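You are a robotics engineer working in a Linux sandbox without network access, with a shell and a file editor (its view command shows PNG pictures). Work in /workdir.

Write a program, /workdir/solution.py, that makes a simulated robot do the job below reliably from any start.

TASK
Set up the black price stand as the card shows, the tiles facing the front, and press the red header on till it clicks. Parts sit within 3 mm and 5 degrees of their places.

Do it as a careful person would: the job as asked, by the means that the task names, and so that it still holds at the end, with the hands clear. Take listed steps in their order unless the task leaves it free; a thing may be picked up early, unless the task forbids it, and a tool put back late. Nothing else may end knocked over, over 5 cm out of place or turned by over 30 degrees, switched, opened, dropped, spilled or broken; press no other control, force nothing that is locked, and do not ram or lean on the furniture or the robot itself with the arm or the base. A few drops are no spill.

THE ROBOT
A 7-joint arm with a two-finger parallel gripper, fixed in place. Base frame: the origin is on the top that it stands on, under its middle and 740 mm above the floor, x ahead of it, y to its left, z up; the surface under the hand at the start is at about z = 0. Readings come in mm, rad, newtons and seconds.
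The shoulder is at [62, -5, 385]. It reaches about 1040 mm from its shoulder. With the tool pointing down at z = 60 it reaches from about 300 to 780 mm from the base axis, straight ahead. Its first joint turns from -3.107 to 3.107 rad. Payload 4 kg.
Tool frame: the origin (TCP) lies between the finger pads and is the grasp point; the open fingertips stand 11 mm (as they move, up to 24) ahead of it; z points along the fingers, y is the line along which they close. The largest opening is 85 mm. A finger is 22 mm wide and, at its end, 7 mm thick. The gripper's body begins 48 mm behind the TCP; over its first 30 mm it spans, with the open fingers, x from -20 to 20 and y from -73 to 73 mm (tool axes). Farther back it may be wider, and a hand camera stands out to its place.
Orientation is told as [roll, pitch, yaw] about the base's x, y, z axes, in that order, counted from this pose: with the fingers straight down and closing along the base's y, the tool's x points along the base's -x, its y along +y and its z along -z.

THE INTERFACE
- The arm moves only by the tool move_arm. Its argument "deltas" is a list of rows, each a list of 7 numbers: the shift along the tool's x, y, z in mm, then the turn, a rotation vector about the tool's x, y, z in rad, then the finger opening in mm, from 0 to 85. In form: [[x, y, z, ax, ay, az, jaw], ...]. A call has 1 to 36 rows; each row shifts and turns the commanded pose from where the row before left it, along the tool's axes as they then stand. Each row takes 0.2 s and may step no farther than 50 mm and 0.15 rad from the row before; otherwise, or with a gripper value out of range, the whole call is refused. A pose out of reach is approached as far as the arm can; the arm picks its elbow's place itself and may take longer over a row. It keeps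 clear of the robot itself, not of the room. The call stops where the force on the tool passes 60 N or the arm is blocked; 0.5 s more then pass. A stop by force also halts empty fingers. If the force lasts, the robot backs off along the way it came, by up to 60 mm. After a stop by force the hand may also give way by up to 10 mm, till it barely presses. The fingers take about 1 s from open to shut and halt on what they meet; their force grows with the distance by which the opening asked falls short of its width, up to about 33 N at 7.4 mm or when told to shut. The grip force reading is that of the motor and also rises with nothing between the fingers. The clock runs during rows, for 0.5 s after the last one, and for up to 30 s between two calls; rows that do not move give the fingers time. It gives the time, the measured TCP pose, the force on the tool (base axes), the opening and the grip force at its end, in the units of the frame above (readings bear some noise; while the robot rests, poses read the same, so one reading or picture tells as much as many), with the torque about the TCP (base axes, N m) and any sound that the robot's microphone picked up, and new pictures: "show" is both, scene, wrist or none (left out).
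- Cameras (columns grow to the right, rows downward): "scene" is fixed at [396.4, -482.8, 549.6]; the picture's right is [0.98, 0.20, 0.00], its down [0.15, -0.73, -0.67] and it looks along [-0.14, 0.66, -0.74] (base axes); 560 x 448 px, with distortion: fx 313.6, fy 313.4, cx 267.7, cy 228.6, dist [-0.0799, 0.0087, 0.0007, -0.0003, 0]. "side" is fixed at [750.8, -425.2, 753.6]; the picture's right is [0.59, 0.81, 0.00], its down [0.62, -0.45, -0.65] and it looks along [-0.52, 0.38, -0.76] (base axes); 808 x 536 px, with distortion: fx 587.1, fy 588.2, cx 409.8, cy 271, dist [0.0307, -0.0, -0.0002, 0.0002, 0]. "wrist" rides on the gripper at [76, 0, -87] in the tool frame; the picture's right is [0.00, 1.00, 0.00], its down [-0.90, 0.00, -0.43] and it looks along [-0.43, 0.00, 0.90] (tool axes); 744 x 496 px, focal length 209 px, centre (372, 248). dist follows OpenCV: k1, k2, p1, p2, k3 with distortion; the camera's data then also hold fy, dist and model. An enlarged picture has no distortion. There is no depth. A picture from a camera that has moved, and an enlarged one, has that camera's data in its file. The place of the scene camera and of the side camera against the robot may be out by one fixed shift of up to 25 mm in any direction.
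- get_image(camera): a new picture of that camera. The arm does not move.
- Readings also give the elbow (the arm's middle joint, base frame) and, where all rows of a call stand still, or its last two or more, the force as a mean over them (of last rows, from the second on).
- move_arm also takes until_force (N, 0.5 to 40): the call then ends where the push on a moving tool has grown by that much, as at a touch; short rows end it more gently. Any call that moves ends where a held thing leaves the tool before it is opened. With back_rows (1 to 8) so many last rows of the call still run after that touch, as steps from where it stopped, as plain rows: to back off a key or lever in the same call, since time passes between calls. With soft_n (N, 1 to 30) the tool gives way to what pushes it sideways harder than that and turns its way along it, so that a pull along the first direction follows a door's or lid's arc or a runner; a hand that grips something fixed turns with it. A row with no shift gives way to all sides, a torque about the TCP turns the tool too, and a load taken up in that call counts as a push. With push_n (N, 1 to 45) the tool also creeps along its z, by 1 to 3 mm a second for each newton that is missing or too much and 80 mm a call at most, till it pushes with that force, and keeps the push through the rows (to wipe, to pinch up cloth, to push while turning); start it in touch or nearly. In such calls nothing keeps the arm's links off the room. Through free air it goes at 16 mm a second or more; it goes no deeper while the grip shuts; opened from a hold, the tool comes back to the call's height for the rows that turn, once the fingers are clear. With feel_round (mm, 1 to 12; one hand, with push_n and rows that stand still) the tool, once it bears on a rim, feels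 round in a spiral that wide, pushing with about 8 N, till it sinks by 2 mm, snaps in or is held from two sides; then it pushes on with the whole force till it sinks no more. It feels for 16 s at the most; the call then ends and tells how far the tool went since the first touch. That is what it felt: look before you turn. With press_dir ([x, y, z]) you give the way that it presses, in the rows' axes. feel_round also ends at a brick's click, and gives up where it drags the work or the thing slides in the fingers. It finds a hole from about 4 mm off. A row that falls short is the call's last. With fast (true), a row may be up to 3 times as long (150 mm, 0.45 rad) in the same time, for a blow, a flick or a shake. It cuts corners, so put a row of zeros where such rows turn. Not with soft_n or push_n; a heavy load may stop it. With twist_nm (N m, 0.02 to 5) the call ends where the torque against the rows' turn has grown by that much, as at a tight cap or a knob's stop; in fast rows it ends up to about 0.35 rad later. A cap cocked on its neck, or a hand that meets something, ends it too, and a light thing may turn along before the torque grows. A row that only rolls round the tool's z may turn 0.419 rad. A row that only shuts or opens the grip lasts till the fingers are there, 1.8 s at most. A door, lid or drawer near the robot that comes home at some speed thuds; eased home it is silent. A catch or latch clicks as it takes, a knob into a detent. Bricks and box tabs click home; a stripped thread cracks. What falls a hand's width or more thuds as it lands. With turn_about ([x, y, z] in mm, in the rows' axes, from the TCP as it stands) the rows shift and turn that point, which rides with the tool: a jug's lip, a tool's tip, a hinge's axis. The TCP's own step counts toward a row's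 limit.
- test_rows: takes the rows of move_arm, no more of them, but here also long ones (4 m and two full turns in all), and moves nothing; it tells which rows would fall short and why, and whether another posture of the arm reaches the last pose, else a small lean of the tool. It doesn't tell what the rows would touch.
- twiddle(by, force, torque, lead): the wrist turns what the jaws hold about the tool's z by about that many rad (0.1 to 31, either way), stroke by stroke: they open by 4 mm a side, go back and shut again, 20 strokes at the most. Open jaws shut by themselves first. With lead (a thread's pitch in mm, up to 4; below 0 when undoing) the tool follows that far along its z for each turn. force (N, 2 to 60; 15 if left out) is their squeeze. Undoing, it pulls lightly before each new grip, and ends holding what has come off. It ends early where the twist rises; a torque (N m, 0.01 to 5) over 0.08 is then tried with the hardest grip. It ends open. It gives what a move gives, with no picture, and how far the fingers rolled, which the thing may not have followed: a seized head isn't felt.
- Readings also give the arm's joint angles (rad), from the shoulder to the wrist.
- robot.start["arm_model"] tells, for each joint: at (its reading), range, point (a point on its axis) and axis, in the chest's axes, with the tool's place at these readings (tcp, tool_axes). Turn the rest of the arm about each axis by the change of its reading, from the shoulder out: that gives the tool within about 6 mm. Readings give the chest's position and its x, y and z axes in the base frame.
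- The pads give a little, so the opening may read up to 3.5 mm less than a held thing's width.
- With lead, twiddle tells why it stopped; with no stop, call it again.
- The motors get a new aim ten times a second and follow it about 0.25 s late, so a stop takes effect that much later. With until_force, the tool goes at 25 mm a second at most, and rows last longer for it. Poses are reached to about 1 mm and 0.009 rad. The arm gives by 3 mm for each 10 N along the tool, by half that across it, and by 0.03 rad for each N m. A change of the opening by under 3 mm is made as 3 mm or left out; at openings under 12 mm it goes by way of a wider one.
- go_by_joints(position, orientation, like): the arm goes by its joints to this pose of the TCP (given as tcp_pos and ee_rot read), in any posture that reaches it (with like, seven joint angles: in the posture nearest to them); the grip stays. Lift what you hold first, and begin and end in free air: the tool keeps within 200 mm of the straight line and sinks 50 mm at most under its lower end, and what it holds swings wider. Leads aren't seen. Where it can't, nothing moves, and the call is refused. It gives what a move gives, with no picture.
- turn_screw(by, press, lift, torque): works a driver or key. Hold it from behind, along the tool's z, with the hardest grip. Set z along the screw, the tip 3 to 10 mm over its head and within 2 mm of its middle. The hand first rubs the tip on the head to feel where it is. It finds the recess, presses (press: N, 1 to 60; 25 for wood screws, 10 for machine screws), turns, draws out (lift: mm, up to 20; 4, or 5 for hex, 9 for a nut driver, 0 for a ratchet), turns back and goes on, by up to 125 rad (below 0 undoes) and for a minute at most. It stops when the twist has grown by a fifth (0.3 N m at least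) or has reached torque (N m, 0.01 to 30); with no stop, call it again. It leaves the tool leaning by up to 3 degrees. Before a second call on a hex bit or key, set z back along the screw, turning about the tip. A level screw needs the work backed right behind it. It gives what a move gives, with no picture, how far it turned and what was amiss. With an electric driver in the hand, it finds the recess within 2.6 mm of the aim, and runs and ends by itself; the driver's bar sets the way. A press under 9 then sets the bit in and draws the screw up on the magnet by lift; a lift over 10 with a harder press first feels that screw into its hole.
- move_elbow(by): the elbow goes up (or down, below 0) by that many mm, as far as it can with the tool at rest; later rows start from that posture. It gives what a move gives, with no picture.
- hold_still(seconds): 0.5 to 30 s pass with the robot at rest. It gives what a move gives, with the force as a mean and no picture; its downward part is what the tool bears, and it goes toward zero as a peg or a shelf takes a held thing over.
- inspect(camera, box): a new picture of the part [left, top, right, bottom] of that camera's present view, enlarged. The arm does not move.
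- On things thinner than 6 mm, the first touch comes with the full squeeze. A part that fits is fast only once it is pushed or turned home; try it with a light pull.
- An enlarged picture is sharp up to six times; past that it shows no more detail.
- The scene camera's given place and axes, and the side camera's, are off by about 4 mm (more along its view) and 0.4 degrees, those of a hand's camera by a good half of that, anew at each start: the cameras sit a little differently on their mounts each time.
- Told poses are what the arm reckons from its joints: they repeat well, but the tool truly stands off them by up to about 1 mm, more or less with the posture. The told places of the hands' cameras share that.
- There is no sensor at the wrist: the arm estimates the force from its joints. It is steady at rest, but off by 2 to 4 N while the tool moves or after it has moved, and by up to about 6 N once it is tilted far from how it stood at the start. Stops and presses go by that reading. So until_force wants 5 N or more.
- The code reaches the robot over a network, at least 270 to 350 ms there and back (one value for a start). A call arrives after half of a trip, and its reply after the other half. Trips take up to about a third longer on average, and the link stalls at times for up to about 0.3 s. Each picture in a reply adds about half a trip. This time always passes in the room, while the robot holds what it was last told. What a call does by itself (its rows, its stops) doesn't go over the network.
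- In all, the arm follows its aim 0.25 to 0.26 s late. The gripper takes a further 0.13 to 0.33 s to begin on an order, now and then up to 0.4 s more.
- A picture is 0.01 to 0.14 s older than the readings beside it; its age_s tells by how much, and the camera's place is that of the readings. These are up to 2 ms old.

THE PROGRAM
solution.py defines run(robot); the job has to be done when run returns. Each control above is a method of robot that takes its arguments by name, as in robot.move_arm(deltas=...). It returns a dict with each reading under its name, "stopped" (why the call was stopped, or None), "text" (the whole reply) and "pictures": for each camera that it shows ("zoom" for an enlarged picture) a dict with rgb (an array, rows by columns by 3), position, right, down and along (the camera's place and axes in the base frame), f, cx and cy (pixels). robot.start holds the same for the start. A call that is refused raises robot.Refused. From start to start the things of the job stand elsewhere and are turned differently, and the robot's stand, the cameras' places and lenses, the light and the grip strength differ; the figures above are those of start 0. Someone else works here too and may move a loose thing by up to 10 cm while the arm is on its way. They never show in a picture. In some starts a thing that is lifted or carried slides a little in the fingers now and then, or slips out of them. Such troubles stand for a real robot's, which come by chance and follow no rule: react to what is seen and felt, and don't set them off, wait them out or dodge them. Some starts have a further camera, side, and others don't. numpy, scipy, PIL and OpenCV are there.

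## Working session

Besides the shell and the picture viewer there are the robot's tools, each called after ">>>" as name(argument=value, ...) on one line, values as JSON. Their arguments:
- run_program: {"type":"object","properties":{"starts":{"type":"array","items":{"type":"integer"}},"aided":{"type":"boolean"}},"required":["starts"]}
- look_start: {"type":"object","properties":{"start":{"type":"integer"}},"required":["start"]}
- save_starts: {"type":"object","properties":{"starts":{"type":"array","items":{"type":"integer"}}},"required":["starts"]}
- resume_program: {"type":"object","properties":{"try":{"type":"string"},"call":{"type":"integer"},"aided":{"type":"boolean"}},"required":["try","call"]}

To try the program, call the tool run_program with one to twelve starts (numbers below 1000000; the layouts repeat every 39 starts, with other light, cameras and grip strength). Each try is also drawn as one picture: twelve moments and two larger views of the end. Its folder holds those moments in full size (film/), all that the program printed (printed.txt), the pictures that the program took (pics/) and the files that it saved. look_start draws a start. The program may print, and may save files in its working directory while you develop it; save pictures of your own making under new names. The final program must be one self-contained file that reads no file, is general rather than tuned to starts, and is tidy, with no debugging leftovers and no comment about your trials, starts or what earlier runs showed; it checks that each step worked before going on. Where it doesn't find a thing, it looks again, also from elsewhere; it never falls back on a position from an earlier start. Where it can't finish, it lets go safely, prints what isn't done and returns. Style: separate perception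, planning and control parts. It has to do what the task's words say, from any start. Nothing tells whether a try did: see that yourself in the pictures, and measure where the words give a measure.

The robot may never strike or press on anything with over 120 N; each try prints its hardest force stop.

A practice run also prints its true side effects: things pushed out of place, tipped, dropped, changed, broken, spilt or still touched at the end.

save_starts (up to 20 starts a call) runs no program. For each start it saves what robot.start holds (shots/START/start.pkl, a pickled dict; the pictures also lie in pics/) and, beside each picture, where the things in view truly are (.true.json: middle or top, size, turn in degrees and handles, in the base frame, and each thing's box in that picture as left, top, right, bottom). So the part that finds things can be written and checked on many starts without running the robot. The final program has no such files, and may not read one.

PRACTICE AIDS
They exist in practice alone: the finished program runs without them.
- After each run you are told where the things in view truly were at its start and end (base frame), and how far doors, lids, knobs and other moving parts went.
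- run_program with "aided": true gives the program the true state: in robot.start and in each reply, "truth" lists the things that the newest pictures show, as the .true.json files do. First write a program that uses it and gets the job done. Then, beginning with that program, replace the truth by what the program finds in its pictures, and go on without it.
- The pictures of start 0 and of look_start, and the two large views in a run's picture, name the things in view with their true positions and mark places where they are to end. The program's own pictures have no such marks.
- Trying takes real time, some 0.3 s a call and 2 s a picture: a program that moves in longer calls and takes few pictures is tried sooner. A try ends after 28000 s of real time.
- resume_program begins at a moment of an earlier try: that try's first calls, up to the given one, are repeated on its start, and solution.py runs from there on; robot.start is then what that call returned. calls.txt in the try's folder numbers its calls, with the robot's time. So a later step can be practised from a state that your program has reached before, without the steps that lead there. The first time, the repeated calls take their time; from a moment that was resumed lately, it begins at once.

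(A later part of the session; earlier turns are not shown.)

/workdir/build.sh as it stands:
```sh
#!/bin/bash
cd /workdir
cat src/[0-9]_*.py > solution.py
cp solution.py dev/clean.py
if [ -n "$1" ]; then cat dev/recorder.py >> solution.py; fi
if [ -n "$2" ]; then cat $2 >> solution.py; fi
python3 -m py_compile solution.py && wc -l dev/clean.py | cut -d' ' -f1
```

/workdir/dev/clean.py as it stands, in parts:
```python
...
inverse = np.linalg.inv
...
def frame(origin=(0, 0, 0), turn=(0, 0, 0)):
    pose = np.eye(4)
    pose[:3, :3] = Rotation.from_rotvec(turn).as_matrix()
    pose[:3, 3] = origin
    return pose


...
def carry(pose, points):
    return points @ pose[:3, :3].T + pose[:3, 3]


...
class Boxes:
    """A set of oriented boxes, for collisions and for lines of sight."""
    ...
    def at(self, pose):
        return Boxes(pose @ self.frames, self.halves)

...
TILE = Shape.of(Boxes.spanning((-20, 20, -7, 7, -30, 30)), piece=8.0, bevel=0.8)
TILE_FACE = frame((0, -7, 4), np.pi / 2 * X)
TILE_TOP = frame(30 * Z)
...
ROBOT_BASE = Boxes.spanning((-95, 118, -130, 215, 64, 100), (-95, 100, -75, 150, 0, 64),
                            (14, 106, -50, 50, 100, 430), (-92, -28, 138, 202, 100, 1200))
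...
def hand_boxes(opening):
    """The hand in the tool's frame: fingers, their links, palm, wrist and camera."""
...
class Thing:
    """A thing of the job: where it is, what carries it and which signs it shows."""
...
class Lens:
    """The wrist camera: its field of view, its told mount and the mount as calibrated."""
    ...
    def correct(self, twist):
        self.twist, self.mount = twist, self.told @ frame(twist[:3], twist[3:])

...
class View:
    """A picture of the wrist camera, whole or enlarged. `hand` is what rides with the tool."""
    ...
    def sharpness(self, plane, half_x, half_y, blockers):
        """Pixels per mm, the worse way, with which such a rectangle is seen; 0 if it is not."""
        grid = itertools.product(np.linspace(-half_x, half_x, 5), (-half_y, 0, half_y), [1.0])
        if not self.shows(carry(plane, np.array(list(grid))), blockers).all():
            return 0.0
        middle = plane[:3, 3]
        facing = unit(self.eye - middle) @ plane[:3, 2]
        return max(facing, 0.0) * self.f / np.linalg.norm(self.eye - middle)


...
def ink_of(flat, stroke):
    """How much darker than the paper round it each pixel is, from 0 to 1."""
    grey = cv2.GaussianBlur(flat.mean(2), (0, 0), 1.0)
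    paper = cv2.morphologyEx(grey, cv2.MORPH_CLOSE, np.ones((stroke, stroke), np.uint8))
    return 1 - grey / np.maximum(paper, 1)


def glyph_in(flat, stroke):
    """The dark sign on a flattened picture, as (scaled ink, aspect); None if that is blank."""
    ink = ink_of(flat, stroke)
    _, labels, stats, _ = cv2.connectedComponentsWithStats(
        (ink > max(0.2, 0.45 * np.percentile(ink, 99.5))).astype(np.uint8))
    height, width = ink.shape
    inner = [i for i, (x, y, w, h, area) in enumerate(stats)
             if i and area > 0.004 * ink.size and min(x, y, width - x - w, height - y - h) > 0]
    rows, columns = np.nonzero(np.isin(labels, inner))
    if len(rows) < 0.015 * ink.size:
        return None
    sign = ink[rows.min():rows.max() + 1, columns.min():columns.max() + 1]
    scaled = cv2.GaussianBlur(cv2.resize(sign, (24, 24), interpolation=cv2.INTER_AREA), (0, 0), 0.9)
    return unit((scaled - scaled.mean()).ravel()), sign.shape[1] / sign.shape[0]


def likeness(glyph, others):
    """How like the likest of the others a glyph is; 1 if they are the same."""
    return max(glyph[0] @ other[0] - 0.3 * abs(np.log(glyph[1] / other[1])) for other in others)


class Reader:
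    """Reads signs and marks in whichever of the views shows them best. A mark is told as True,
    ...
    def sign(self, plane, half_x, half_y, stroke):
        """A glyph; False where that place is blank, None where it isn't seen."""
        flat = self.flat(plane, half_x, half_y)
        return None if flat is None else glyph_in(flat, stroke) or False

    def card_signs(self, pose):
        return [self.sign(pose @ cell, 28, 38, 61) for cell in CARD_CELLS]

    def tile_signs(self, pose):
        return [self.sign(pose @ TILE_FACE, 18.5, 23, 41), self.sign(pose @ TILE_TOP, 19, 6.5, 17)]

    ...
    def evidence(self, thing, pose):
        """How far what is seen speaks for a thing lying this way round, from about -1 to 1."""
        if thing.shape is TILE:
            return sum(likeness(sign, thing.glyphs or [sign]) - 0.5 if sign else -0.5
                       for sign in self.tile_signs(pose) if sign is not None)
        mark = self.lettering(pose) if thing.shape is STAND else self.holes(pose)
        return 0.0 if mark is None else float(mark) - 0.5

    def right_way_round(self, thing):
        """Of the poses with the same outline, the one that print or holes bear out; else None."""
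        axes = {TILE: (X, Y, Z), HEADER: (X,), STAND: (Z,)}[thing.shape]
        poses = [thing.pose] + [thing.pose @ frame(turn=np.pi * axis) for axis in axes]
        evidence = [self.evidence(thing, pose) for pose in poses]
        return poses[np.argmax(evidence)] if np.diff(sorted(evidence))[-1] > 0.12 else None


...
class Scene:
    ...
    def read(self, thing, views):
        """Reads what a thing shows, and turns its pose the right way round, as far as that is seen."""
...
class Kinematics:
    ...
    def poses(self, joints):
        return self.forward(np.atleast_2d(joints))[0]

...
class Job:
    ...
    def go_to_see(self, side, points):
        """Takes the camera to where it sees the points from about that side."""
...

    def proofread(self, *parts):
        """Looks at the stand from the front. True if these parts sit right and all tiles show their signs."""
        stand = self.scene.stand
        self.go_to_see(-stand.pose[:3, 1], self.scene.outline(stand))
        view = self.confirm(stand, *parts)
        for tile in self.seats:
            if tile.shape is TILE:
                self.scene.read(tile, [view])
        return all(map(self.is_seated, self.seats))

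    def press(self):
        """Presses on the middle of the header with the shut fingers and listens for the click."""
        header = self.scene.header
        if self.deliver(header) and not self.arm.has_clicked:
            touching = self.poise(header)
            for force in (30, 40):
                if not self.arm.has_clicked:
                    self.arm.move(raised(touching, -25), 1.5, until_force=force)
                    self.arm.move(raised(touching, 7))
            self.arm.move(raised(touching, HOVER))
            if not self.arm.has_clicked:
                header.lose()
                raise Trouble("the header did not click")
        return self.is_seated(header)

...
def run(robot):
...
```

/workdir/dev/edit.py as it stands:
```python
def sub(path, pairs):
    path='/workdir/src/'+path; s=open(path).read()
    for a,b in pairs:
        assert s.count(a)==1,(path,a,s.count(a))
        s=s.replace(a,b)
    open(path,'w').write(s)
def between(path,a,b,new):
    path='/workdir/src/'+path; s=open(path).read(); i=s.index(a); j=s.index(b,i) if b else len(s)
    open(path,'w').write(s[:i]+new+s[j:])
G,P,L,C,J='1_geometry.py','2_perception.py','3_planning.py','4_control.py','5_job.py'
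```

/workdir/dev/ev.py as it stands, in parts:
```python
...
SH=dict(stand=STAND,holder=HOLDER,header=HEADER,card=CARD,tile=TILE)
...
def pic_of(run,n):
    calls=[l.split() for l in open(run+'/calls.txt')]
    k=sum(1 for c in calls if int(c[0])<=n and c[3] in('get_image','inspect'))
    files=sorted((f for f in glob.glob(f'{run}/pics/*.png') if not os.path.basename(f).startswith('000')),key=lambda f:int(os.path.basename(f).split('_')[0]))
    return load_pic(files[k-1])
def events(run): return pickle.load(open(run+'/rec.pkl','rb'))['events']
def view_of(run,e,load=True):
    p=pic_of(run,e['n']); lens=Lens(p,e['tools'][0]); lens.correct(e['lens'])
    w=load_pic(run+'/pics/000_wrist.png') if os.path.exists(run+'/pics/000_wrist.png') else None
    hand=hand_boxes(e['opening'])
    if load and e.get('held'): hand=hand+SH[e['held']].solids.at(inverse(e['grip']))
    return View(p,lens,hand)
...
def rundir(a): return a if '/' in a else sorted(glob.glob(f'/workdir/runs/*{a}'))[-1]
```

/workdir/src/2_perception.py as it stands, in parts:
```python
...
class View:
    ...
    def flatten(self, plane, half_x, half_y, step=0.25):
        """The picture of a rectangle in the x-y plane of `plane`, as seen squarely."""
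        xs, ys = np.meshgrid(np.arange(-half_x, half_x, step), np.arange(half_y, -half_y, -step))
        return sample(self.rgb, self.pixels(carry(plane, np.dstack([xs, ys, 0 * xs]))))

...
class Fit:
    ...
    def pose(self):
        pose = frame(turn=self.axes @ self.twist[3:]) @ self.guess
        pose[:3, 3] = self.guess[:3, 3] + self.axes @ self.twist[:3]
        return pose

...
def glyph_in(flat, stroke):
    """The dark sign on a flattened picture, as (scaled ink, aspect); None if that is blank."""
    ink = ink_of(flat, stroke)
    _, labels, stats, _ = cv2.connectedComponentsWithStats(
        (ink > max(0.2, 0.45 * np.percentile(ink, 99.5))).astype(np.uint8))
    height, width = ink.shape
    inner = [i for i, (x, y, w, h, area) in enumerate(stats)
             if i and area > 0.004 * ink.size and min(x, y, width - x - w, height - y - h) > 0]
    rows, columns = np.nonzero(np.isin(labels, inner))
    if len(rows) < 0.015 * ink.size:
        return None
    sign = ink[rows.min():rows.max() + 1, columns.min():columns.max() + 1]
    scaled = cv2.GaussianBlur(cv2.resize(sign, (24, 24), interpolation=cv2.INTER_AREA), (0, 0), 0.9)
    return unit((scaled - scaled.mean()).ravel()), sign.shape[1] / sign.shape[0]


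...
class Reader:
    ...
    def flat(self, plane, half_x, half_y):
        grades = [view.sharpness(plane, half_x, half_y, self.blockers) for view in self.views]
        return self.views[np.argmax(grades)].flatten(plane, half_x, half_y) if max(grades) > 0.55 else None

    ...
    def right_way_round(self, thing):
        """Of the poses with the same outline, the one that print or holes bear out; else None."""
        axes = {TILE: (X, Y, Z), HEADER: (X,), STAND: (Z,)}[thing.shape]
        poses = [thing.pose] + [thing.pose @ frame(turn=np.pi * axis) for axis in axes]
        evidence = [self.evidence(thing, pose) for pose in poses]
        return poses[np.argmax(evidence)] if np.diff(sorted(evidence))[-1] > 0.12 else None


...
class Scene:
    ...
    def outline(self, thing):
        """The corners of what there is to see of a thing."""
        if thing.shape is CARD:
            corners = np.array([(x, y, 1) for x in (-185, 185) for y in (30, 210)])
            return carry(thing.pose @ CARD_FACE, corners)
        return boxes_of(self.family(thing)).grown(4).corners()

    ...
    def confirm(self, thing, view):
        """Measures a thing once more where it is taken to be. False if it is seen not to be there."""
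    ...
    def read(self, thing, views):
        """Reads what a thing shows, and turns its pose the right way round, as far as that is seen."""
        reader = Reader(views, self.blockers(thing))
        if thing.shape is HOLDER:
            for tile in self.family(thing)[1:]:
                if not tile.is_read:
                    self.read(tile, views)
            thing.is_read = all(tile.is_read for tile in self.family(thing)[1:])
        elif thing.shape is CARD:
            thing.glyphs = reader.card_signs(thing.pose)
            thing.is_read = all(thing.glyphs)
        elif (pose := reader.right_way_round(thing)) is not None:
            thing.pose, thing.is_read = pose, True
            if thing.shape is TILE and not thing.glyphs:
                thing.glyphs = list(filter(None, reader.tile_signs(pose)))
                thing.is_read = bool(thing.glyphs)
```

View /tmp/flat.png

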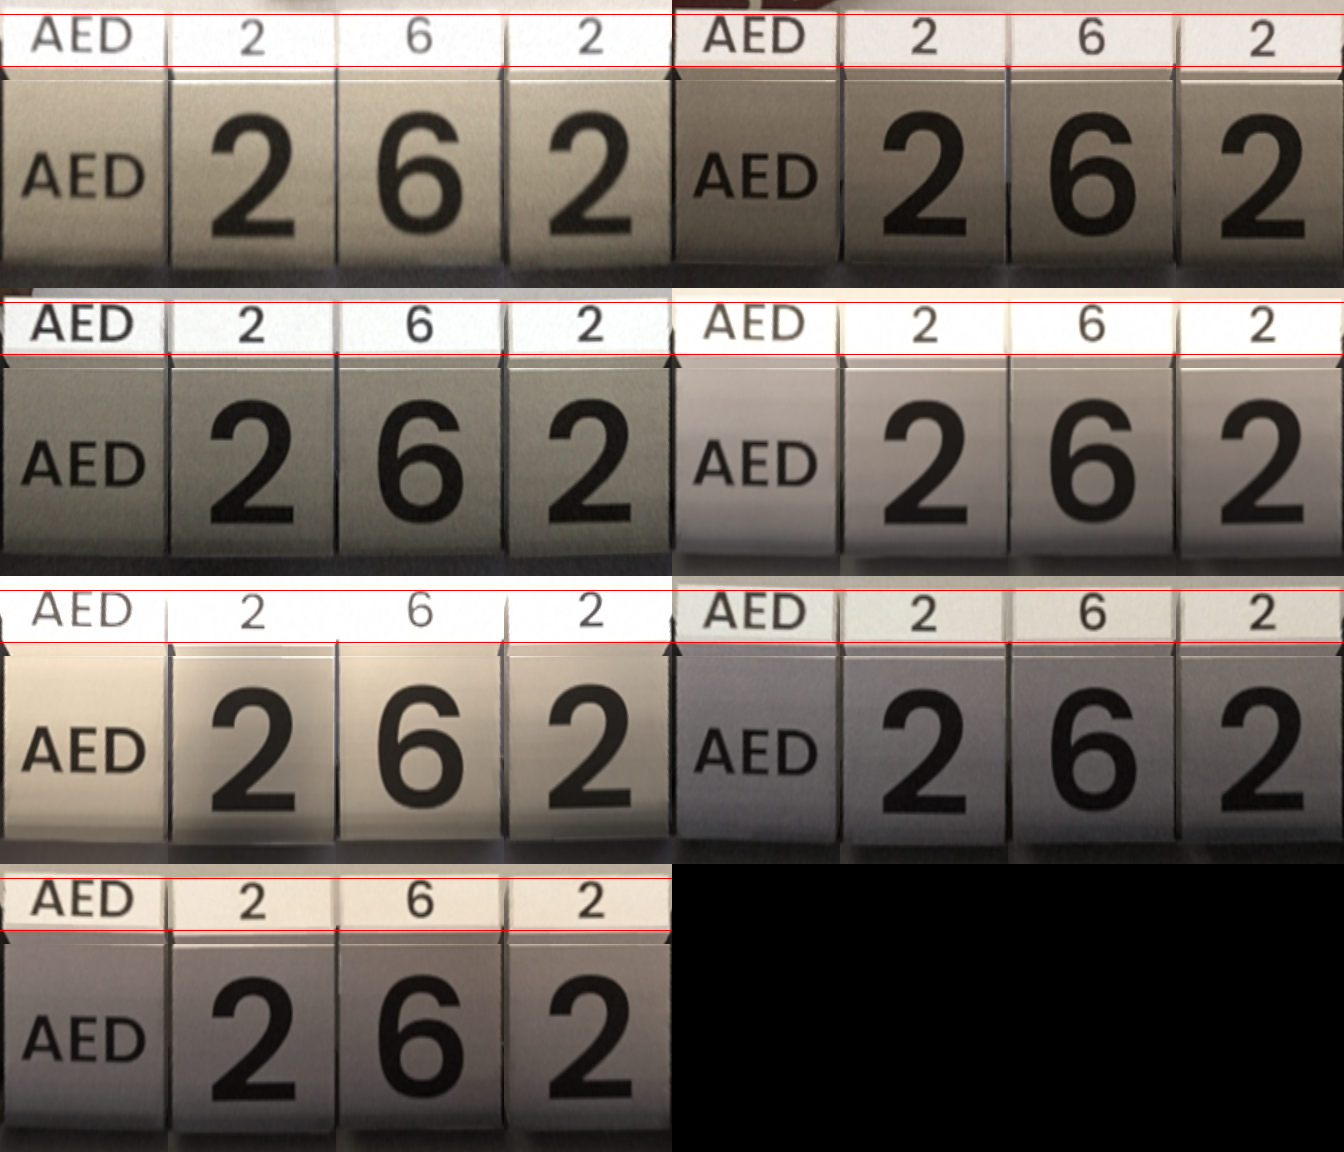

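```bash
cd /workdir && cp dev/clean.py dev/oldsol.py && cat dev/edit.py && python3 - <<'E'
import sys; sys.path.insert(0,'dev')
from edit import *
sub(P,[
('''        """Pixels per mm, the worse way, with which such a rectangle is seen; 0 if it is not."""
        grid = itertools.product(np.linspace(-half_x, half_x, 5), (-half_y, 0, half_y), [1.0])
''','''        """Pixels per mm, the worse way, with which such a rectangle's middle part is seen; 0 if it is not."""
        grid = itertools.product(np.linspace(-half_x, half_x, 5), (-0.72 * half_y, 0, 0.72 * half_y), [1.0])
'''),
('''    ink = ink_of(flat, stroke)
    _, labels, stats, _ = cv2.connectedComponentsWithStats(
        (ink > max(0.2, 0.45 * np.percentile(ink, 99.5))).astype(np.uint8))
    height, width = ink.shape
''','''    ink = ink_of(flat, stroke)
    height, width = ink.shape
    darkest = np.percentile(ink[height // 4:-height // 4, width // 8:-width // 8], 99)
    _, labels, stats, _ = cv2.connectedComponentsWithStats((ink > max(0.2, 0.45 * darkest)).astype(np.uint8))
'''),
('''    if len(rows) < 0.015 * ink.size:''','''    if len(rows) < 0.012 * ink.size:'''),
('self.sign(pose @ TILE_TOP, 19, 6.5, 17)','self.sign(pose @ TILE_TOP, 19, 8.5, 17)'),
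('''        """Of the poses with the same outline, the one that print or holes bear out; else None."""
''','''        """Of the poses with the same outline, the one that print or holes bear out; else None.
        Blank faces alone don't tell it for a tile: its sign has to be seen."""
'''),
('''        return poses[np.argmax(evidence)] if np.diff(sorted(evidence))[-1] > 0.12 else None
''','''        second, best = sorted(evidence)[-2:]
        is_clear = best > second + 0.12 and (best > 0.25 or thing.shape is not TILE)
        return poses[np.argmax(evidence)] if is_clear else None
'''),
])
E
./build.sh
cat > dev/t_read.py <<'E'
import sys; sys.path.insert(0,'/workdir/dev')
from ev import *
import oldsol
from multiprocessing import Pool
def views_of(run,e,twist):
    out=[]
    for n,tool in zip(e.get('ns',[e['n']]),e['tools']):
        p=pic_of(run,n); lens=Lens(p,tool); lens.correct(twist); out.append(View(p,lens,hand_boxes(e['opening'])))
    return out
def one(run):
    try: E=events(run)
    except Exception: return []
    out=[]
    for mod in (oldsol,clean):
      View.sharpness=SHARP[mod]
      res=dict(run=run[-12:],mod=mod.__name__,holder=[],proof=[],final=[],card=None)
      glyphs=[]; signs=None
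      def blockers(things,pose): return ROBOT_BASE+sum((SH[k].solids.at(p) for k,p,a,b in things if not np.allclose(p,pose)),Boxes())
      first=[i for i,e in enumerate(E) if e['kind']=='confirm']
      if not first: continue
      for i,e in enumerate(E[:first[0]]):
        if e['kind']!='settle': continue
        nx=E[i+1]
        if nx['shape']==e['shape'] and nx['kind']=='settle' and nx['ns'][0]==e['ns'][0]: continue
        if e['shape']=='card':
            c=[p for k,p,a,b in nx['things'] if k=='card']
            if c: signs=mod.Reader(views_of(run,e,nx['lens']),ROBOT_BASE).card_signs(c[0])
        if e['shape']=='holder':
            V=views_of(run,e,nx['lens'])
            for k,p,a,b in nx['things']:
                if k=='tile' and np.linalg.norm(p[:2,3]-e['pose'][:2,3])<70 and any(kk=='holder' and np.linalg.norm(pp[:2,3]-e['pose'][:2,3])<15 for kk,pp,aa,bb in nx['things']):
                    R=mod.Reader(V,blockers(nx['things'],p)); t=mod.Thing('t',mod.TILE,p)
                    ev=[R.evidence(t,p@frame(turn=np.pi*a)) for a in (0*X,X,Y,Z)]
                    g=R.tile_signs(p); glyphs.append(list(filter(None,g)))
                    res['holder'].append((ev,[x if not x else True for x in g], likeness(g[0],[g[1]]) if all(g) else None))
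      if not signs or not all(signs): res['card']=signs and [bool(s) for s in signs]; out.append(res); continue
      res['like']=np.array([sorted([likeness(s,g) if g else 0 for g in glyphs]+[0,0,0])[::-1][:3] for s in signs])
      own=[max(glyphs,key=lambda g:likeness(s,g) if g else 0) for s in signs]
      ns={}
      for e in E:
        if e['kind']=='confirm': ns.setdefault(e['n'],[]).append(e)
      last=max(ns)
      for n,es in ns.items():
        if (len(es)==5 or (n==last and es[-1]['shape']=='header')) and es[0]['shape']=='stand':
            e=es[-1]; V=views_of(run,e,e['lens']); st=[p for k,p,a,b in e['things'] if k=='stand'][0]
            tiles=[p for k,p,a,b in e['things'] if k=='tile' and np.linalg.norm(p[:3,3]-st[:3,3])<100 and p[2,3]>41]
            tiles.sort(key=lambda p:(inverse(st)@p)[0,3])
            if len(tiles)!=4: continue
            for p,g in zip(tiles,own):
                R=mod.Reader(V,blockers(e['things'],p)); t=mod.Thing('t',mod.TILE,p,glyphs=g)
                res['proof' if len(es)==5 else 'final'].append([R.evidence(t,p@frame(turn=np.pi*a)) for a in (0*X,X,Y,Z)])
      out.append(res)
    return out
SHARP={oldsol:oldsol.View.sharpness,clean:clean.View.sharpness}
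if __name__=='__main__':
    runs=sorted(r for r in glob.glob('/workdir/runs/0[34]*') if os.path.exists(r+'/rec.pkl'))
    with Pool(os.cpu_count()) as P: R=sum(P.map(one,runs),[])
    pickle.dump(R,open('/tmp/read.pkl','wb'))
    for m in ('oldsol','clean'):
        rs=[r for r in R if r['mod']==m]; print('==',m,len(rs),'card fails',[(r['run'],r['card']) for r in rs if 'like' not in r])
        H=[h for r in rs for h in r['holder']]
        ev=np.array([h[0] for h in H]); print('holder',len(H),'front',np.mean([h[1][0] is True for h in H]),'top',np.mean([h[1][1] is True for h in H]),'clear',np.mean((ev[:,0]>ev[:,1:].max(1)+.12)&(ev[:,0]>.25)),'wrong',np.sum(ev[:,1:].max(1)>ev[:,0]+.12),'front~top',np.percentile([h[2] for h in H if h[2] is not None],[0,1,5,50]))
        Lk=np.array([r['like'] for r in rs if 'like' in r]); print('like min',Lk.min(0).ravel(),'\n     max',Lk.max(0).ravel())
        for key in ('proof','final'):
            ev=np.array([p for r in rs for p in r[key]]); good=(ev[:,0]>ev[:,1:].max(1)+.12)&(ev[:,0]>.25)
            print(key,len(ev),'good',good.mean(),np.percentile(ev[:,0],[0,1,5,50]))
            if m=='clean':
                for r in rs:
                    for p in r[key]:
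                        if not (p[0]>max(p[1:])+.12 and p[0]>.25): print('   ',r['run'],np.array(p))
E
nproc; time python3 dev/t_read.py 2>&1 | tail -70
```

```text
def sub(path, pairs):
    path='/workdir/src/'+path; s=open(path).read()
    for a,b in pairs:
        assert s.count(a)==1,(path,a,s.count(a))
        s=s.replace(a,b)
    open(path,'w').write(s)
def between(path,a,b,new):
    path='/workdir/src/'+path; s=open(path).read(); i=s.index(a); j=s.index(b,i) if b else len(s)
    open(path,'w').write(s[:i]+new+s[j:])
G,P,L,C,J='1_geometry.py','2_perception.py','3_planning.py','4_control.py','5_job.py'
1942
2
== oldsol 28 card fails []
holder 224 front 0.8660714285714286 top 1.0 clear 1.0 wrong 0 front~top [0.91 0.93 0.95 0.98]
like min [0.96 0.   0.   0.98 0.95 0.47 0.96 0.58 0.57 0.98 0.97 0.47] 
     max [0.98 0.   0.   1.   0.99 0.51 1.   0.64 0.63 1.   0.99 0.51]
proof 104 good 0.9038461538461539 [-0.73 -0.55 -0.51  0.47]
final 104 good 0.0 [0. 0. 0. 0.]
== clean 28 card fails []
holder 224 front 0.8660714285714286 top 1.0 clear 1.0 wrong 0 front~top [0.91 0.94 0.95 0.98]
like min [0.96 0.   0.   0.98 0.95 0.47 0.96 0.58 0.57 0.98 0.97 0.47] 
     max [0.98 0.   0.   1.   0.99 0.51 1.   0.64 0.63 1.   0.99 0.51]
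proof 104 good 0.9711538461538461 [-1.    0.01  0.72  0.96]
    036_start185 [ 0.03  0.    0.   -0.6 ]
    038_start185 [ 0.01  0.    0.   -0.54]
    041_start215 [-1.   0.   0.  -0.5]
final 104 good 0.9711538461538461 [-0.5   0.15  0.39  0.49]
    /030_start20 [0.15 0.   0.   0.  ]
    032_start158 [0.2 0.  0.  0. ]
    041_start215 [-0.5  0.   0.   0. ]
real	0m22.521s
user	0m37.226s
sys	0m1.299s
```

```bash
cd /workdir && cat > /tmp/flat2.py <<'E'
import sys; sys.path.insert(0,'/workdir/dev')
from ev import *
ims=[]
for r,fin in (('036_start185',0),('038_start185',0),('030_start20',1),('032_start158',1)):
    run=rundir(r); E=events(run)
    ns={}
    for e in E:
        if e['kind']=='confirm': ns.setdefault(e['n'],[]).append(e)
    n=max(ns) if fin else [n for n,es in ns.items() if len(es)==5][-1]
    e=ns[n][-1]; v=view_of(run,e)
    st=[p for k,p,a,b in e['things'] if k=='stand'][0]
    tiles=[p for k,p,a,b in e['things'] if k=='tile' and np.linalg.norm(p[:3,3]-st[:3,3])<100 and p[2,3]>41]
    tiles.sort(key=lambda p:(inverse(st)@p)[0,3])
    print(r,carry(inverse(st),v.eye),[ (inverse(st)@p)[:3,3] for p in tiles])
    fl=[v.flatten(p@TILE_FACE,18.5,23) for p in tiles[:4]]
    row=[np.vstack([f,np.dstack([255*ink_of(f,41)]*3)]) for f in fl]
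    ims.append(np.hstack(row))
cv2.imwrite('/tmp/flat.png',np.vstack([np.hstack(ims[i:i+2]) for i in range(0,4,2)])[...,::-1].clip(0,255).astype(np.uint8))
E
python3 /tmp/flat2.py
```

```text
036_start185 [  -1.   -170.75  242.1 ] [array([-68.79,  -0.72,  43.01]), array([-23.,   0.,  43.]), array([22.84,  0.5 , 43.01]), array([69.54,  0.3 , 43.  ])]
038_start185 [   0.2  -170.82  240.41] [array([-68.76,  -0.48,  43.01]), array([-23.,  -0.,  43.]), array([22.81, -0.17, 43.  ]), array([69.54,  0.08, 43.  ])]
030_start20 [ -0.14 -98.37 279.05] [array([-69.08,  -0.32,  43.  ]), array([-23.01,   0.39,  43.  ]), array([23.3 , -0.05, 43.  ]), array([69.22, -0.43, 43.  ])]
032_start158 [  0.78 -98.43 242.93] [array([-69.01,  -1.01,  43.  ]), array([-23.11,  -0.2 ,  43.01]), array([23.17, -0.87, 43.01]), array([69.45, -0.61, 43.  ])]
```

View /tmp/flat.png

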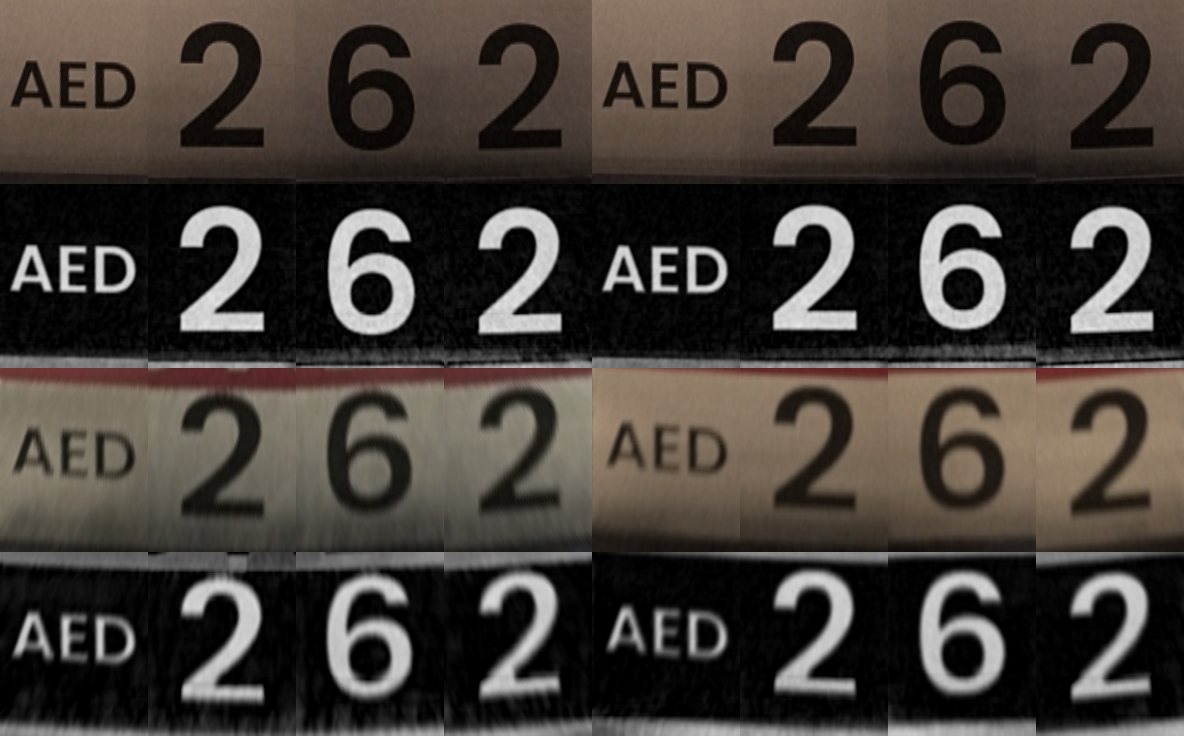

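```bash
cd /workdir && python3 - <<'E'
import sys; sys.path.insert(0,'dev')
from edit import *
sub(P,[
('''    inner = [i for i, (x, y, w, h, area) in enumerate(stats)
             if i and area > 0.004 * ink.size and min(x, y, width - x - w, height - y - h) > 0]
''','''    inner = [i for i, (x, y, w, h, area) in enumerate(stats)
             if i and area > 0.004 * ink.size and min(x, y, width - x - w, height - y - h) > 0
             and min(y + h, height - y) > 0.18 * height]
'''),
('''        elif (pose := reader.right_way_round(thing)) is not None:
            thing.pose, thing.is_read = pose, True
''','''        elif (pose := reader.right_way_round(thing)) is None:
            thing.is_read = False
        else:
            thing.pose, thing.is_read = pose, True
'''),
])
between(J,'    def proofread(self','    def press(self','''    def proofread(self, *parts):
        """Looks at the stand from the front. True if these parts sit right and each tile is seen to show
        its sign."""
        stand, unread = self.scene.stand, [thing for thing in self.seats if thing.shape is TILE]
        for side in (-Y, -1.3 * Y - 0.6 * X, -1.3 * Y + 0.6 * X):
            if unread:
                self.go_to_see(stand.pose[:3, :3] @ side, self.scene.outline(stand))
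                view = self.confirm(stand, *parts)
                for tile in unread:
                    self.scene.read(tile, [view])
                unread = [tile for tile in unread if not tile.is_read]
        return all(map(self.is_seated, self.seats))

''')
E
./build.sh; python3 dev/t_read.py 2>&1 | tail -12
```

```text
1948
     max [0.98 0.   0.   1.   0.99 0.51 1.   0.64 0.63 1.   0.99 0.51]
proof 104 good 0.9038461538461539 [-0.73 -0.55 -0.51  0.47]
final 104 good 0.0 [0. 0. 0. 0.]
== clean 28 card fails []
holder 224 front 0.8660714285714286 top 1.0 clear 1.0 wrong 0 front~top [0.91 0.94 0.95 0.98]
like min [0.96 0.   0.   0.98 0.95 0.47 0.96 0.58 0.57 0.98 0.97 0.47] 
     max [0.98 0.   0.   1.   0.99 0.51 1.   0.64 0.63 1.   0.99 0.51]
proof 104 good 0.9903846153846154 [-1.    0.5   0.89  0.96]
    041_start215 [-1.   0.   0.  -0.5]
final 104 good 0.9807692307692307 [-0.5   0.21  0.39  0.49]
    032_start158 [0.2 0.  0.  0. ]
    041_start215 [-0.5  0.   0.   0. ]
```

```bash
cd /workdir && rm -rf old/src_v9 && cp -r src old/src_v9 && ./build.sh dev dev/x_drop.py
```

```text
1948
```

>>> run_program(starts=[215,207,210,185,201,203,206,213], aided=true)

```text
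start 215: the program ran to its end; ended at 888 s after 307 calls; force stops 0; side effects: none; picture: runs/042_start215/film.png
truly, at the start (base frame, mm): price stand middle [249.0, 457.0, 42.0], turned -87.0 degrees; currency tile middle [208.0, 658.0, 39.0], turned -117.0 degrees; number two tile middle [169.0, 758.0, 39.0], turned -117.0 degrees; number six tile middle [250.0, 174.0, 39.0], turned -82.0 degrees; number two tile middle [339.0, 114.0, 39.0], turned -82.0 degrees; sale header middle [350.0, 487.0, 18.0], turned -86.0 degrees; price change card middle [529.0, 538.0, 133.0], turned -96.0 degrees; number nine tile middle [329.0, 185.0, 39.0], turned -82.0 degrees; tile holder middle [294.0, 144.0, 9.0], turned -82.0 degrees; number four tile middle [259.0, 103.0, 39.0], turned -82.0 degrees; number three tile middle [241.0, 722.0, 39.0], turned -117.0 degrees; number nine tile middle [137.0, 694.0, 39.0], turned -117.0 degrees; tile holder middle [189.0, 708.0, 9.0], turned -117.0 degrees
truly, at the end (base frame, mm): price stand middle [249.0, 457.0, 42.0], turned -87.0 degrees; currency tile middle [246.0, 526.0, 43.0], turned -87.0 degrees; number two tile middle [248.0, 480.0, 43.0], turned -87.0 degrees; number six tile middle [250.0, 434.0, 43.0], turned -87.0 degrees; number two tile middle [252.0, 389.0, 43.0], turned -87.0 degrees; sale header middle [249.0, 457.0, 92.0], turned -87.0 degrees; number nine tile middle [328.0, 185.0, 39.0], turned -82.0 degrees; tile holder middle [294.0, 144.0, 9.0], turned -82.0 degrees; number nine tile middle [137.0, 694.0, 39.0], turned -117.0 degrees; number four tile middle [259.0, 103.0, 39.0], turned -82.0 degrees; number three tile middle [241.0, 722.0, 39.0], turned -117.0 degrees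; price change card middle [529.0, 538.0, 133.0], turned -96.0 degrees; tile holder middle [189.0, 708.0, 9.0], turned -117.0 degrees
Trying again, as the tile slipped out of the fingers.
Trying again, as the tile slipped out of the fingers.
Trying again, as the tile slipped out of the fingers.
Trying again, as the tile slipped out of the fingers.
Trying again, as the header slipped out of the fingers.
The price stand is set up as the card shows, and the header has clicked on.
calls 307 cpu 171 MB 509 GOOD 1.1 mm 0 deg

start 207: the program ran to its end; ended at 845 s after 296 calls; force stops 0; side effects: none; picture: runs/042_start207/film.png
truly, at the start (base frame, mm): price stand middle [403.0, -255.0, 42.0], turned -2.0 degrees; currency tile middle [619.0, -434.0, 39.0], turned -175.0 degrees; number two tile middle [683.0, -348.0, 39.0], turned -175.0 degrees; number six tile middle [107.0, -215.0, 39.0], turned 158.0 degrees; number two tile middle [10.0, -263.0, 39.0], turned 158.0 degrees; sale header middle [334.0, -372.0, 11.0], turned 7.0 degrees; price change card middle [330.0, -552.0, 133.0], turned 177.0 degrees; number nine tile middle [77.0, -289.0, 39.0], turned 158.0 degrees; tile holder middle [58.0, -239.0, 9.0], turned 158.0 degrees; number four tile middle [40.0, -189.0, 39.0], turned 158.0 degrees
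truly, at the end (base frame, mm): price stand middle [403.0, -255.0, 42.0], turned -2.0 degrees; currency tile middle [334.0, -253.0, 43.0], turned -1.0 degrees; number two tile middle [380.0, -254.0, 43.0], turned -2.0 degrees; number six tile middle [426.0, -256.0, 43.0], turned -2.0 degrees; number two tile middle [472.0, -257.0, 43.0], turned -1.0 degrees; sale header middle [403.0, -255.0, 92.0], turned -2.0 degrees; price change card middle [330.0, -552.0, 133.0], turned 177.0 degrees; number nine tile middle [611.0, -355.0, 39.0], turned -175.0 degrees; tile holder middle [651.0, -391.0, 9.0], turned -175.0 degrees; number three tile middle [691.0, -428.0, 39.0], turned -175.0 degrees; number nine tile middle [77.0, -289.0, 39.0], turned 158.0 degrees; tile holder middle [58.0, -239.0, 9.0], turned 158.0 degrees; number four tile middle [40.0, -189.0, 39.0], turned 158.0 degrees
Trying again, as the tile slipped out of the fingers.
Trying again, as the tile slipped out of the fingers.
Trying again, as the tile slipped out of the fingers.
Trying again, as the tile slipped out of the fingers.
Trying again, as the header slipped out of the fingers.
The price stand is set up as the card shows, and the header has clicked on.
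calls 296 cpu 146 MB 453 GOOD 0.4 mm 1 deg

start 210: the program ran to its end; ended at 956 s after 348 calls; force stops 0; side effects: none; picture: runs/042_start210/film.png
truly, at the start (base frame, mm): price stand middle [381.0, 316.0, 42.0], turned -3.0 degrees; currency tile middle [596.0, 329.0, 39.0], turned 179.0 degrees; number two tile middle [670.0, 407.0, 39.0], turned 179.0 degrees; number six tile middle [163.0, 325.0, 39.0], turned 147.0 degrees; number two tile middle [59.0, 297.0, 39.0], turned 147.0 degrees; sale header middle [345.0, 189.0, 18.0], turned -152.0 degrees; number four tile middle [103.0, 364.0, 39.0], turned 147.0 degrees; tile holder middle [111.0, 311.0, 9.0], turned 147.0 degrees; number nine tile middle [120.0, 257.0, 39.0], turned 147.0 degrees
truly, at the end (base frame, mm): price stand middle [381.0, 316.0, 42.0], turned -3.0 degrees; currency tile middle [312.0, 320.0, 43.0], turned -3.0 degrees; number two tile middle [358.0, 317.0, 43.0], turned -3.0 degrees; number six tile middle [404.0, 315.0, 43.0], turned -3.0 degrees; number two tile middle [450.0, 312.0, 43.0], turned -3.0 degrees; sale header middle [381.0, 316.0, 92.0], turned 177.0 degrees; price change card middle [465.0, -2.0, 133.0], turned -179.0 degrees; number nine tile middle [120.0, 257.0, 39.0], turned 147.0 degrees; number nine tile middle [598.0, 409.0, 39.0], turned 179.0 degrees; tile holder middle [111.0, 311.0, 9.0], turned 147.0 degrees; number four tile middle [103.0, 364.0, 39.0], turned 147.0 degrees; tile holder middle [633.0, 368.0, 9.0], turned 179.0 degrees; number three tile middle [668.0, 327.0, 39.0], turned 179.0 degrees
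Trying again, as the tile slipped out of the fingers.
Trying again, as the tile slipped out of the fingers.
Trying again, as the tile slipped out of the fingers.
Trying again, as the tile slipped out of the fingers.
Trying again, as the header slipped out of the fingers.
The price stand is set up as the card shows, and the header has clicked on.
calls 347 cpu 163 MB 578 GOOD 0.4 mm 0 deg

start 185: the program ran to its end; ended at 1166 s after 397 calls; force stops 0; side effects: none; picture: runs/042_start185/film.png
truly, at the start (base frame, mm): price stand middle [455.0, 283.0, 42.0], turned -179.0 degrees; currency tile middle [736.0, 227.0, 39.0], turned -145.0 degrees; number two tile middle [749.0, 334.0, 39.0], turned -145.0 degrees; number six tile middle [267.0, 375.0, 39.0], turned 170.0 degrees; number two tile middle [182.0, 310.0, 39.0], turned 170.0 degrees; sale header middle [484.0, 199.0, 18.0], turned -176.0 degrees; number four tile middle [196.0, 388.0, 39.0], turned 170.0 degrees; number nine tile middle [253.0, 297.0, 39.0], turned 170.0 degrees; tile holder middle [224.0, 343.0, 9.0], turned 170.0 degrees; number nine tile middle [690.0, 293.0, 39.0], turned -145.0 degrees
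truly, at the end (base frame, mm): price stand middle [455.0, 284.0, 42.0], turned -179.0 degrees; currency tile middle [524.0, 285.0, 43.0], turned -180.0 degrees; number two tile middle [478.0, 284.0, 43.0], turned -179.0 degrees; number six tile middle [433.0, 284.0, 43.0], turned -179.0 degrees; number two tile middle [387.0, 283.0, 43.0], turned -179.0 degrees; sale header middle [455.0, 284.0, 92.0], turned -179.0 degrees; number nine tile middle [252.0, 297.0, 39.0], turned 170.0 degrees; number nine tile middle [691.0, 291.0, 39.0], turned -144.0 degrees; tile holder middle [224.0, 342.0, 9.0], turned 170.0 degrees; number four tile middle [196.0, 388.0, 39.0], turned 170.0 degrees; price change card middle [624.0, 15.0, 133.0], turned 178.0 degrees; tile holder middle [743.0, 279.0, 9.0], turned -144.0 degrees; number three tile middle [796.0, 268.0, 39.0], turned -144.0 degrees
Trying again, as the tile slipped out of the fingers.
Trying again, as the tile slipped out of the fingers.
Trying again, as the tile slipped out of the fingers.
Trying again, as the tile slipped out of the fingers.
Trying again, as the tile slipped out of the fingers.
Trying again, as the header slipped out of the fingers.
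Trying again, as the header did not come to rest in its place.
Trying again, as the header did not come to rest in its place.
The price stand is set up as the card shows, and the header has clicked on.
calls 395 cpu 249 MB 473 GOOD 1.1 mm 1 deg

start 201: the program ran to its end; ended at 829 s after 308 calls; force stops 0; side effects: none; picture: runs/042_start201/film.png
truly, at the start (base frame, mm): price stand middle [483.0, 124.0, 42.0], turned -118.0 degrees; currency tile middle [665.0, 323.0, 39.0], turned -135.0 degrees; number two tile middle [660.0, 430.0, 39.0], turned -135.0 degrees; number six tile middle [333.0, -45.0, 39.0], turned -152.0 degrees; number two tile middle [307.0, -149.0, 39.0], turned -152.0 degrees; sale header middle [569.0, 23.0, 18.0], turned -132.0 degrees; number nine tile middle [608.0, 380.0, 39.0], turned -135.0 degrees; tile holder middle [662.0, 377.0, 9.0], turned -135.0 degrees; number three tile middle [716.0, 374.0, 39.0], turned -135.0 degrees
truly, at the end (base frame, mm): price stand middle [483.0, 124.0, 42.0], turned -119.0 degrees; currency tile middle [516.0, 184.0, 43.0], turned -118.0 degrees; number two tile middle [494.0, 144.0, 43.0], turned -119.0 degrees; number six tile middle [472.0, 103.0, 43.0], turned -119.0 degrees; number two tile middle [450.0, 63.0, 43.0], turned -119.0 degrees; sale header middle [483.0, 124.0, 92.0], turned -119.0 degrees; number four tile middle [269.0, -78.0, 39.0], turned -152.0 degrees; number nine tile middle [375.0, -123.0, 40.0], turned -152.0 degrees; number nine tile middle [608.0, 381.0, 39.0], turned -136.0 degrees; tile holder middle [320.0, -97.0, 9.0], turned -152.0 degrees; price change card middle [744.0, -7.0, 133.0], turned -136.0 degrees; tile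 holder middle [661.0, 377.0, 9.0], turned -136.0 degrees; number three tile middle [715.0, 373.0, 39.0], turned -136.0 degrees
Trying again, as the tile slipped out of the fingers.
Trying again, as the tile slipped out of the fingers.
Trying again, as the tile slipped out of the fingers.
Trying again, as the tile slipped out of the fingers.
Trying again, as the header slipped out of the fingers.
The price stand is set up as the card shows, and the header has clicked on.
calls 308 cpu 119 MB 509 GOOD 0.9 mm 1 deg

start 203: the program ran to its end; ended at 995 s after 351 calls; force stops 0; side effects: none; picture: runs/042_start203/film.png
truly, at the start (base frame, mm): price stand middle [467.0, 319.0, 42.0], turned -139.0 degrees; currency tile middle [734.0, 151.0, 39.0], turned -172.0 degrees; number two tile middle [794.0, 241.0, 39.0], turned -172.0 degrees; number six tile middle [287.0, 360.0, 39.0], turned 177.0 degrees; number two tile middle [210.0, 284.0, 39.0], turned 177.0 degrees; sale header middle [401.0, 166.0, 18.0], turned -171.0 degrees; price change card middle [446.0, 13.0, 133.0], turned 178.0 degrees
truly, at the end (base frame, mm): price stand middle [467.0, 319.0, 42.0], turned -139.0 degrees; currency tile middle [519.0, 365.0, 43.0], turned -139.0 degrees; number two tile middle [484.0, 335.0, 43.0], turned -139.0 degrees; number six tile middle [449.0, 304.0, 43.0], turned -139.0 degrees; number two tile middle [415.0, 274.0, 43.0], turned -139.0 degrees; sale header middle [467.0, 319.0, 92.0], turned -139.0 degrees; number nine tile middle [282.0, 280.0, 39.0], turned 177.0 degrees; tile holder middle [249.0, 322.0, 9.0], turned 177.0 degrees; number four tile middle [215.0, 364.0, 39.0], turned 177.0 degrees; number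 nine tile middle [723.0, 227.0, 39.0], turned -171.0 degrees; price change card middle [446.0, 13.0, 133.0], turned 178.0 degrees; tile holder middle [764.0, 193.0, 9.0], turned -170.0 degrees
Trying again, as the tile slipped out of the fingers.
Trying again, as the tile slipped out of the fingers.
Trying again, as the tile slipped out of the fingers.
Trying again, as the tile slipped out of the fingers.
Trying again, as the header slipped out of the fingers.
The price stand is set up as the card shows, and the header has clicked on.
calls 349 cpu 197 MB 444 GOOD 1.0 mm 0 deg

start 206: the program ran to its end; ended at 1021 s after 368 calls; force stops 0; side effects: none; picture: runs/042_start206/film.png
truly, at the start (base frame, mm): price stand middle [268.0, -155.0, 42.0], turned -173.0 degrees; currency tile middle [579.0, -185.0, 39.0], turned -141.0 degrees; number two tile middle [585.0, -77.0, 39.0], turned -141.0 degrees; number six tile middle [65.0, -175.0, 39.0], turned -172.0 degrees; number two tile middle [5.0, -264.0, 39.0], turned -172.0 degrees; sale header middle [272.0, -245.0, 18.0], turned -176.0 degrees; price change card middle [210.0, -433.0, 133.0], turned 172.0 degrees; number nine tile middle [76.0, -254.0, 39.0], turned -172.0 degrees; number nine tile middle [529.0, -122.0, 39.0], turned -141.0 degrees; tile holder middle [35.0, -220.0, 9.0], turned -172.0 degrees; number four tile middle [-6.0, -185.0, 39.0], turned -172.0 degrees
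truly, at the end (base frame, mm): price stand middle [270.0, -157.0, 42.0], turned -174.0 degrees; currency tile middle [339.0, -149.0, 43.0], turned -174.0 degrees; number two tile middle [201.0, -164.0, 43.0], turned -174.0 degrees; number six tile middle [248.0, -159.0, 43.0], turned -174.0 degrees; number two tile middle [293.0, -155.0, 43.0], turned -174.0 degrees; sale header middle [270.0, -157.0, 92.0], turned -174.0 degrees; number nine tile middle [529.0, -122.0, 39.0], turned -141.0 degrees; tile holder middle [582.0, -130.0, 9.0], turned -141.0 degrees; number nine tile middle [76.0, -254.0, 39.0], turned -172.0 degrees; number three tile middle [635.0, -139.0, 39.0], turned -141.0 degrees; number four tile middle [-6.0, -185.0, 39.0], turned -172.0 degrees; tile holder middle [35.0, -220.0, 9.0], turned -172.0 degrees; price change card middle [210.0, -433.0, 133.0], turned 172.0 degrees
Trying again, as the tile slipped out of the fingers.
Trying again, as the tile slipped out of the fingers.
Trying again, as the tile slipped out of the fingers.
Trying again, as the tile slipped out of the fingers.
Trying again, as the header slipped out of the fingers.
The price stand is set up as the card shows, and the header has clicked on.
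calls 368 cpu 154 MB 532 GOOD 1.0 mm 0 deg

start 213: the program ran to its end; ended at 2373 s after 680 calls; force stops 0; side effects: none; picture: runs/042_start213/film.png
truly, at the start (base frame, mm): price stand middle [353.0, 252.0, 42.0], turned 3.0 degrees; currency tile middle [98.0, 330.0, 39.0], turned -22.0 degrees; number two tile middle [2.0, 282.0, 39.0], turned -22.0 degrees; number six tile middle [588.0, 272.0, 39.0], turned -35.0 degrees; number two tile middle [693.0, 296.0, 39.0], turned -35.0 degrees; sale header middle [337.0, 351.0, 18.0], turned 0.0 degrees; number four tile middle [647.0, 231.0, 39.0], turned -35.0 degrees; tile holder middle [641.0, 284.0, 9.0], turned -35.0 degrees; number nine tile middle [634.0, 338.0, 39.0], turned -35.0 degrees
truly, at the end (base frame, mm): price stand middle [353.0, 252.0, 42.0], turned 3.0 degrees; currency tile middle [285.0, 249.0, 43.0], turned 3.0 degrees; number two tile middle [330.0, 251.0, 43.0], turned 3.0 degrees; number six tile middle [376.0, 253.0, 43.0], turned 2.0 degrees; number two tile middle [422.0, 255.0, 43.0], turned 3.0 degrees; sale header middle [353.0, 252.0, 92.0], turned 3.0 degrees; number four tile middle [647.0, 231.0, 39.0], turned -35.0 degrees; number nine tile middle [68.0, 255.0, 39.0], turned -22.0 degrees; tile holder middle [641.0, 284.0, 9.0], turned -35.0 degrees; number nine tile middle [634.0, 338.0, 39.0], turned -35.0 degrees; tile holder middle [50.0, 306.0, 9.0], turned -22.0 degrees
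Trying again, as the tile slipped out of the fingers.
Trying again, as the tile slipped out of the fingers.
Trying again, as the tile slipped out of the fingers.
Trying again, as the tile slipped out of the fingers.
Trying again, as the tile slipped out of the fingers.
Trying again, as the tile slipped out of the fingers.
Trying again, as the tile slipped out of the fingers.
Trying again, as the tile slipped out of the fingers.
Trying again, as the tile slipped out of the fingers.
Trying again, as the tile slipped out of the fingers.
Trying again, as the tile is not where it was.
Trying again, as the tile was not found again.
Trying again, as the header slipped out of the fingers.
The price stand is set up as the card shows, and the header has clicked on.
calls 675 cpu 691 MB 625 GOOD 1.1 mm 1 deg
```

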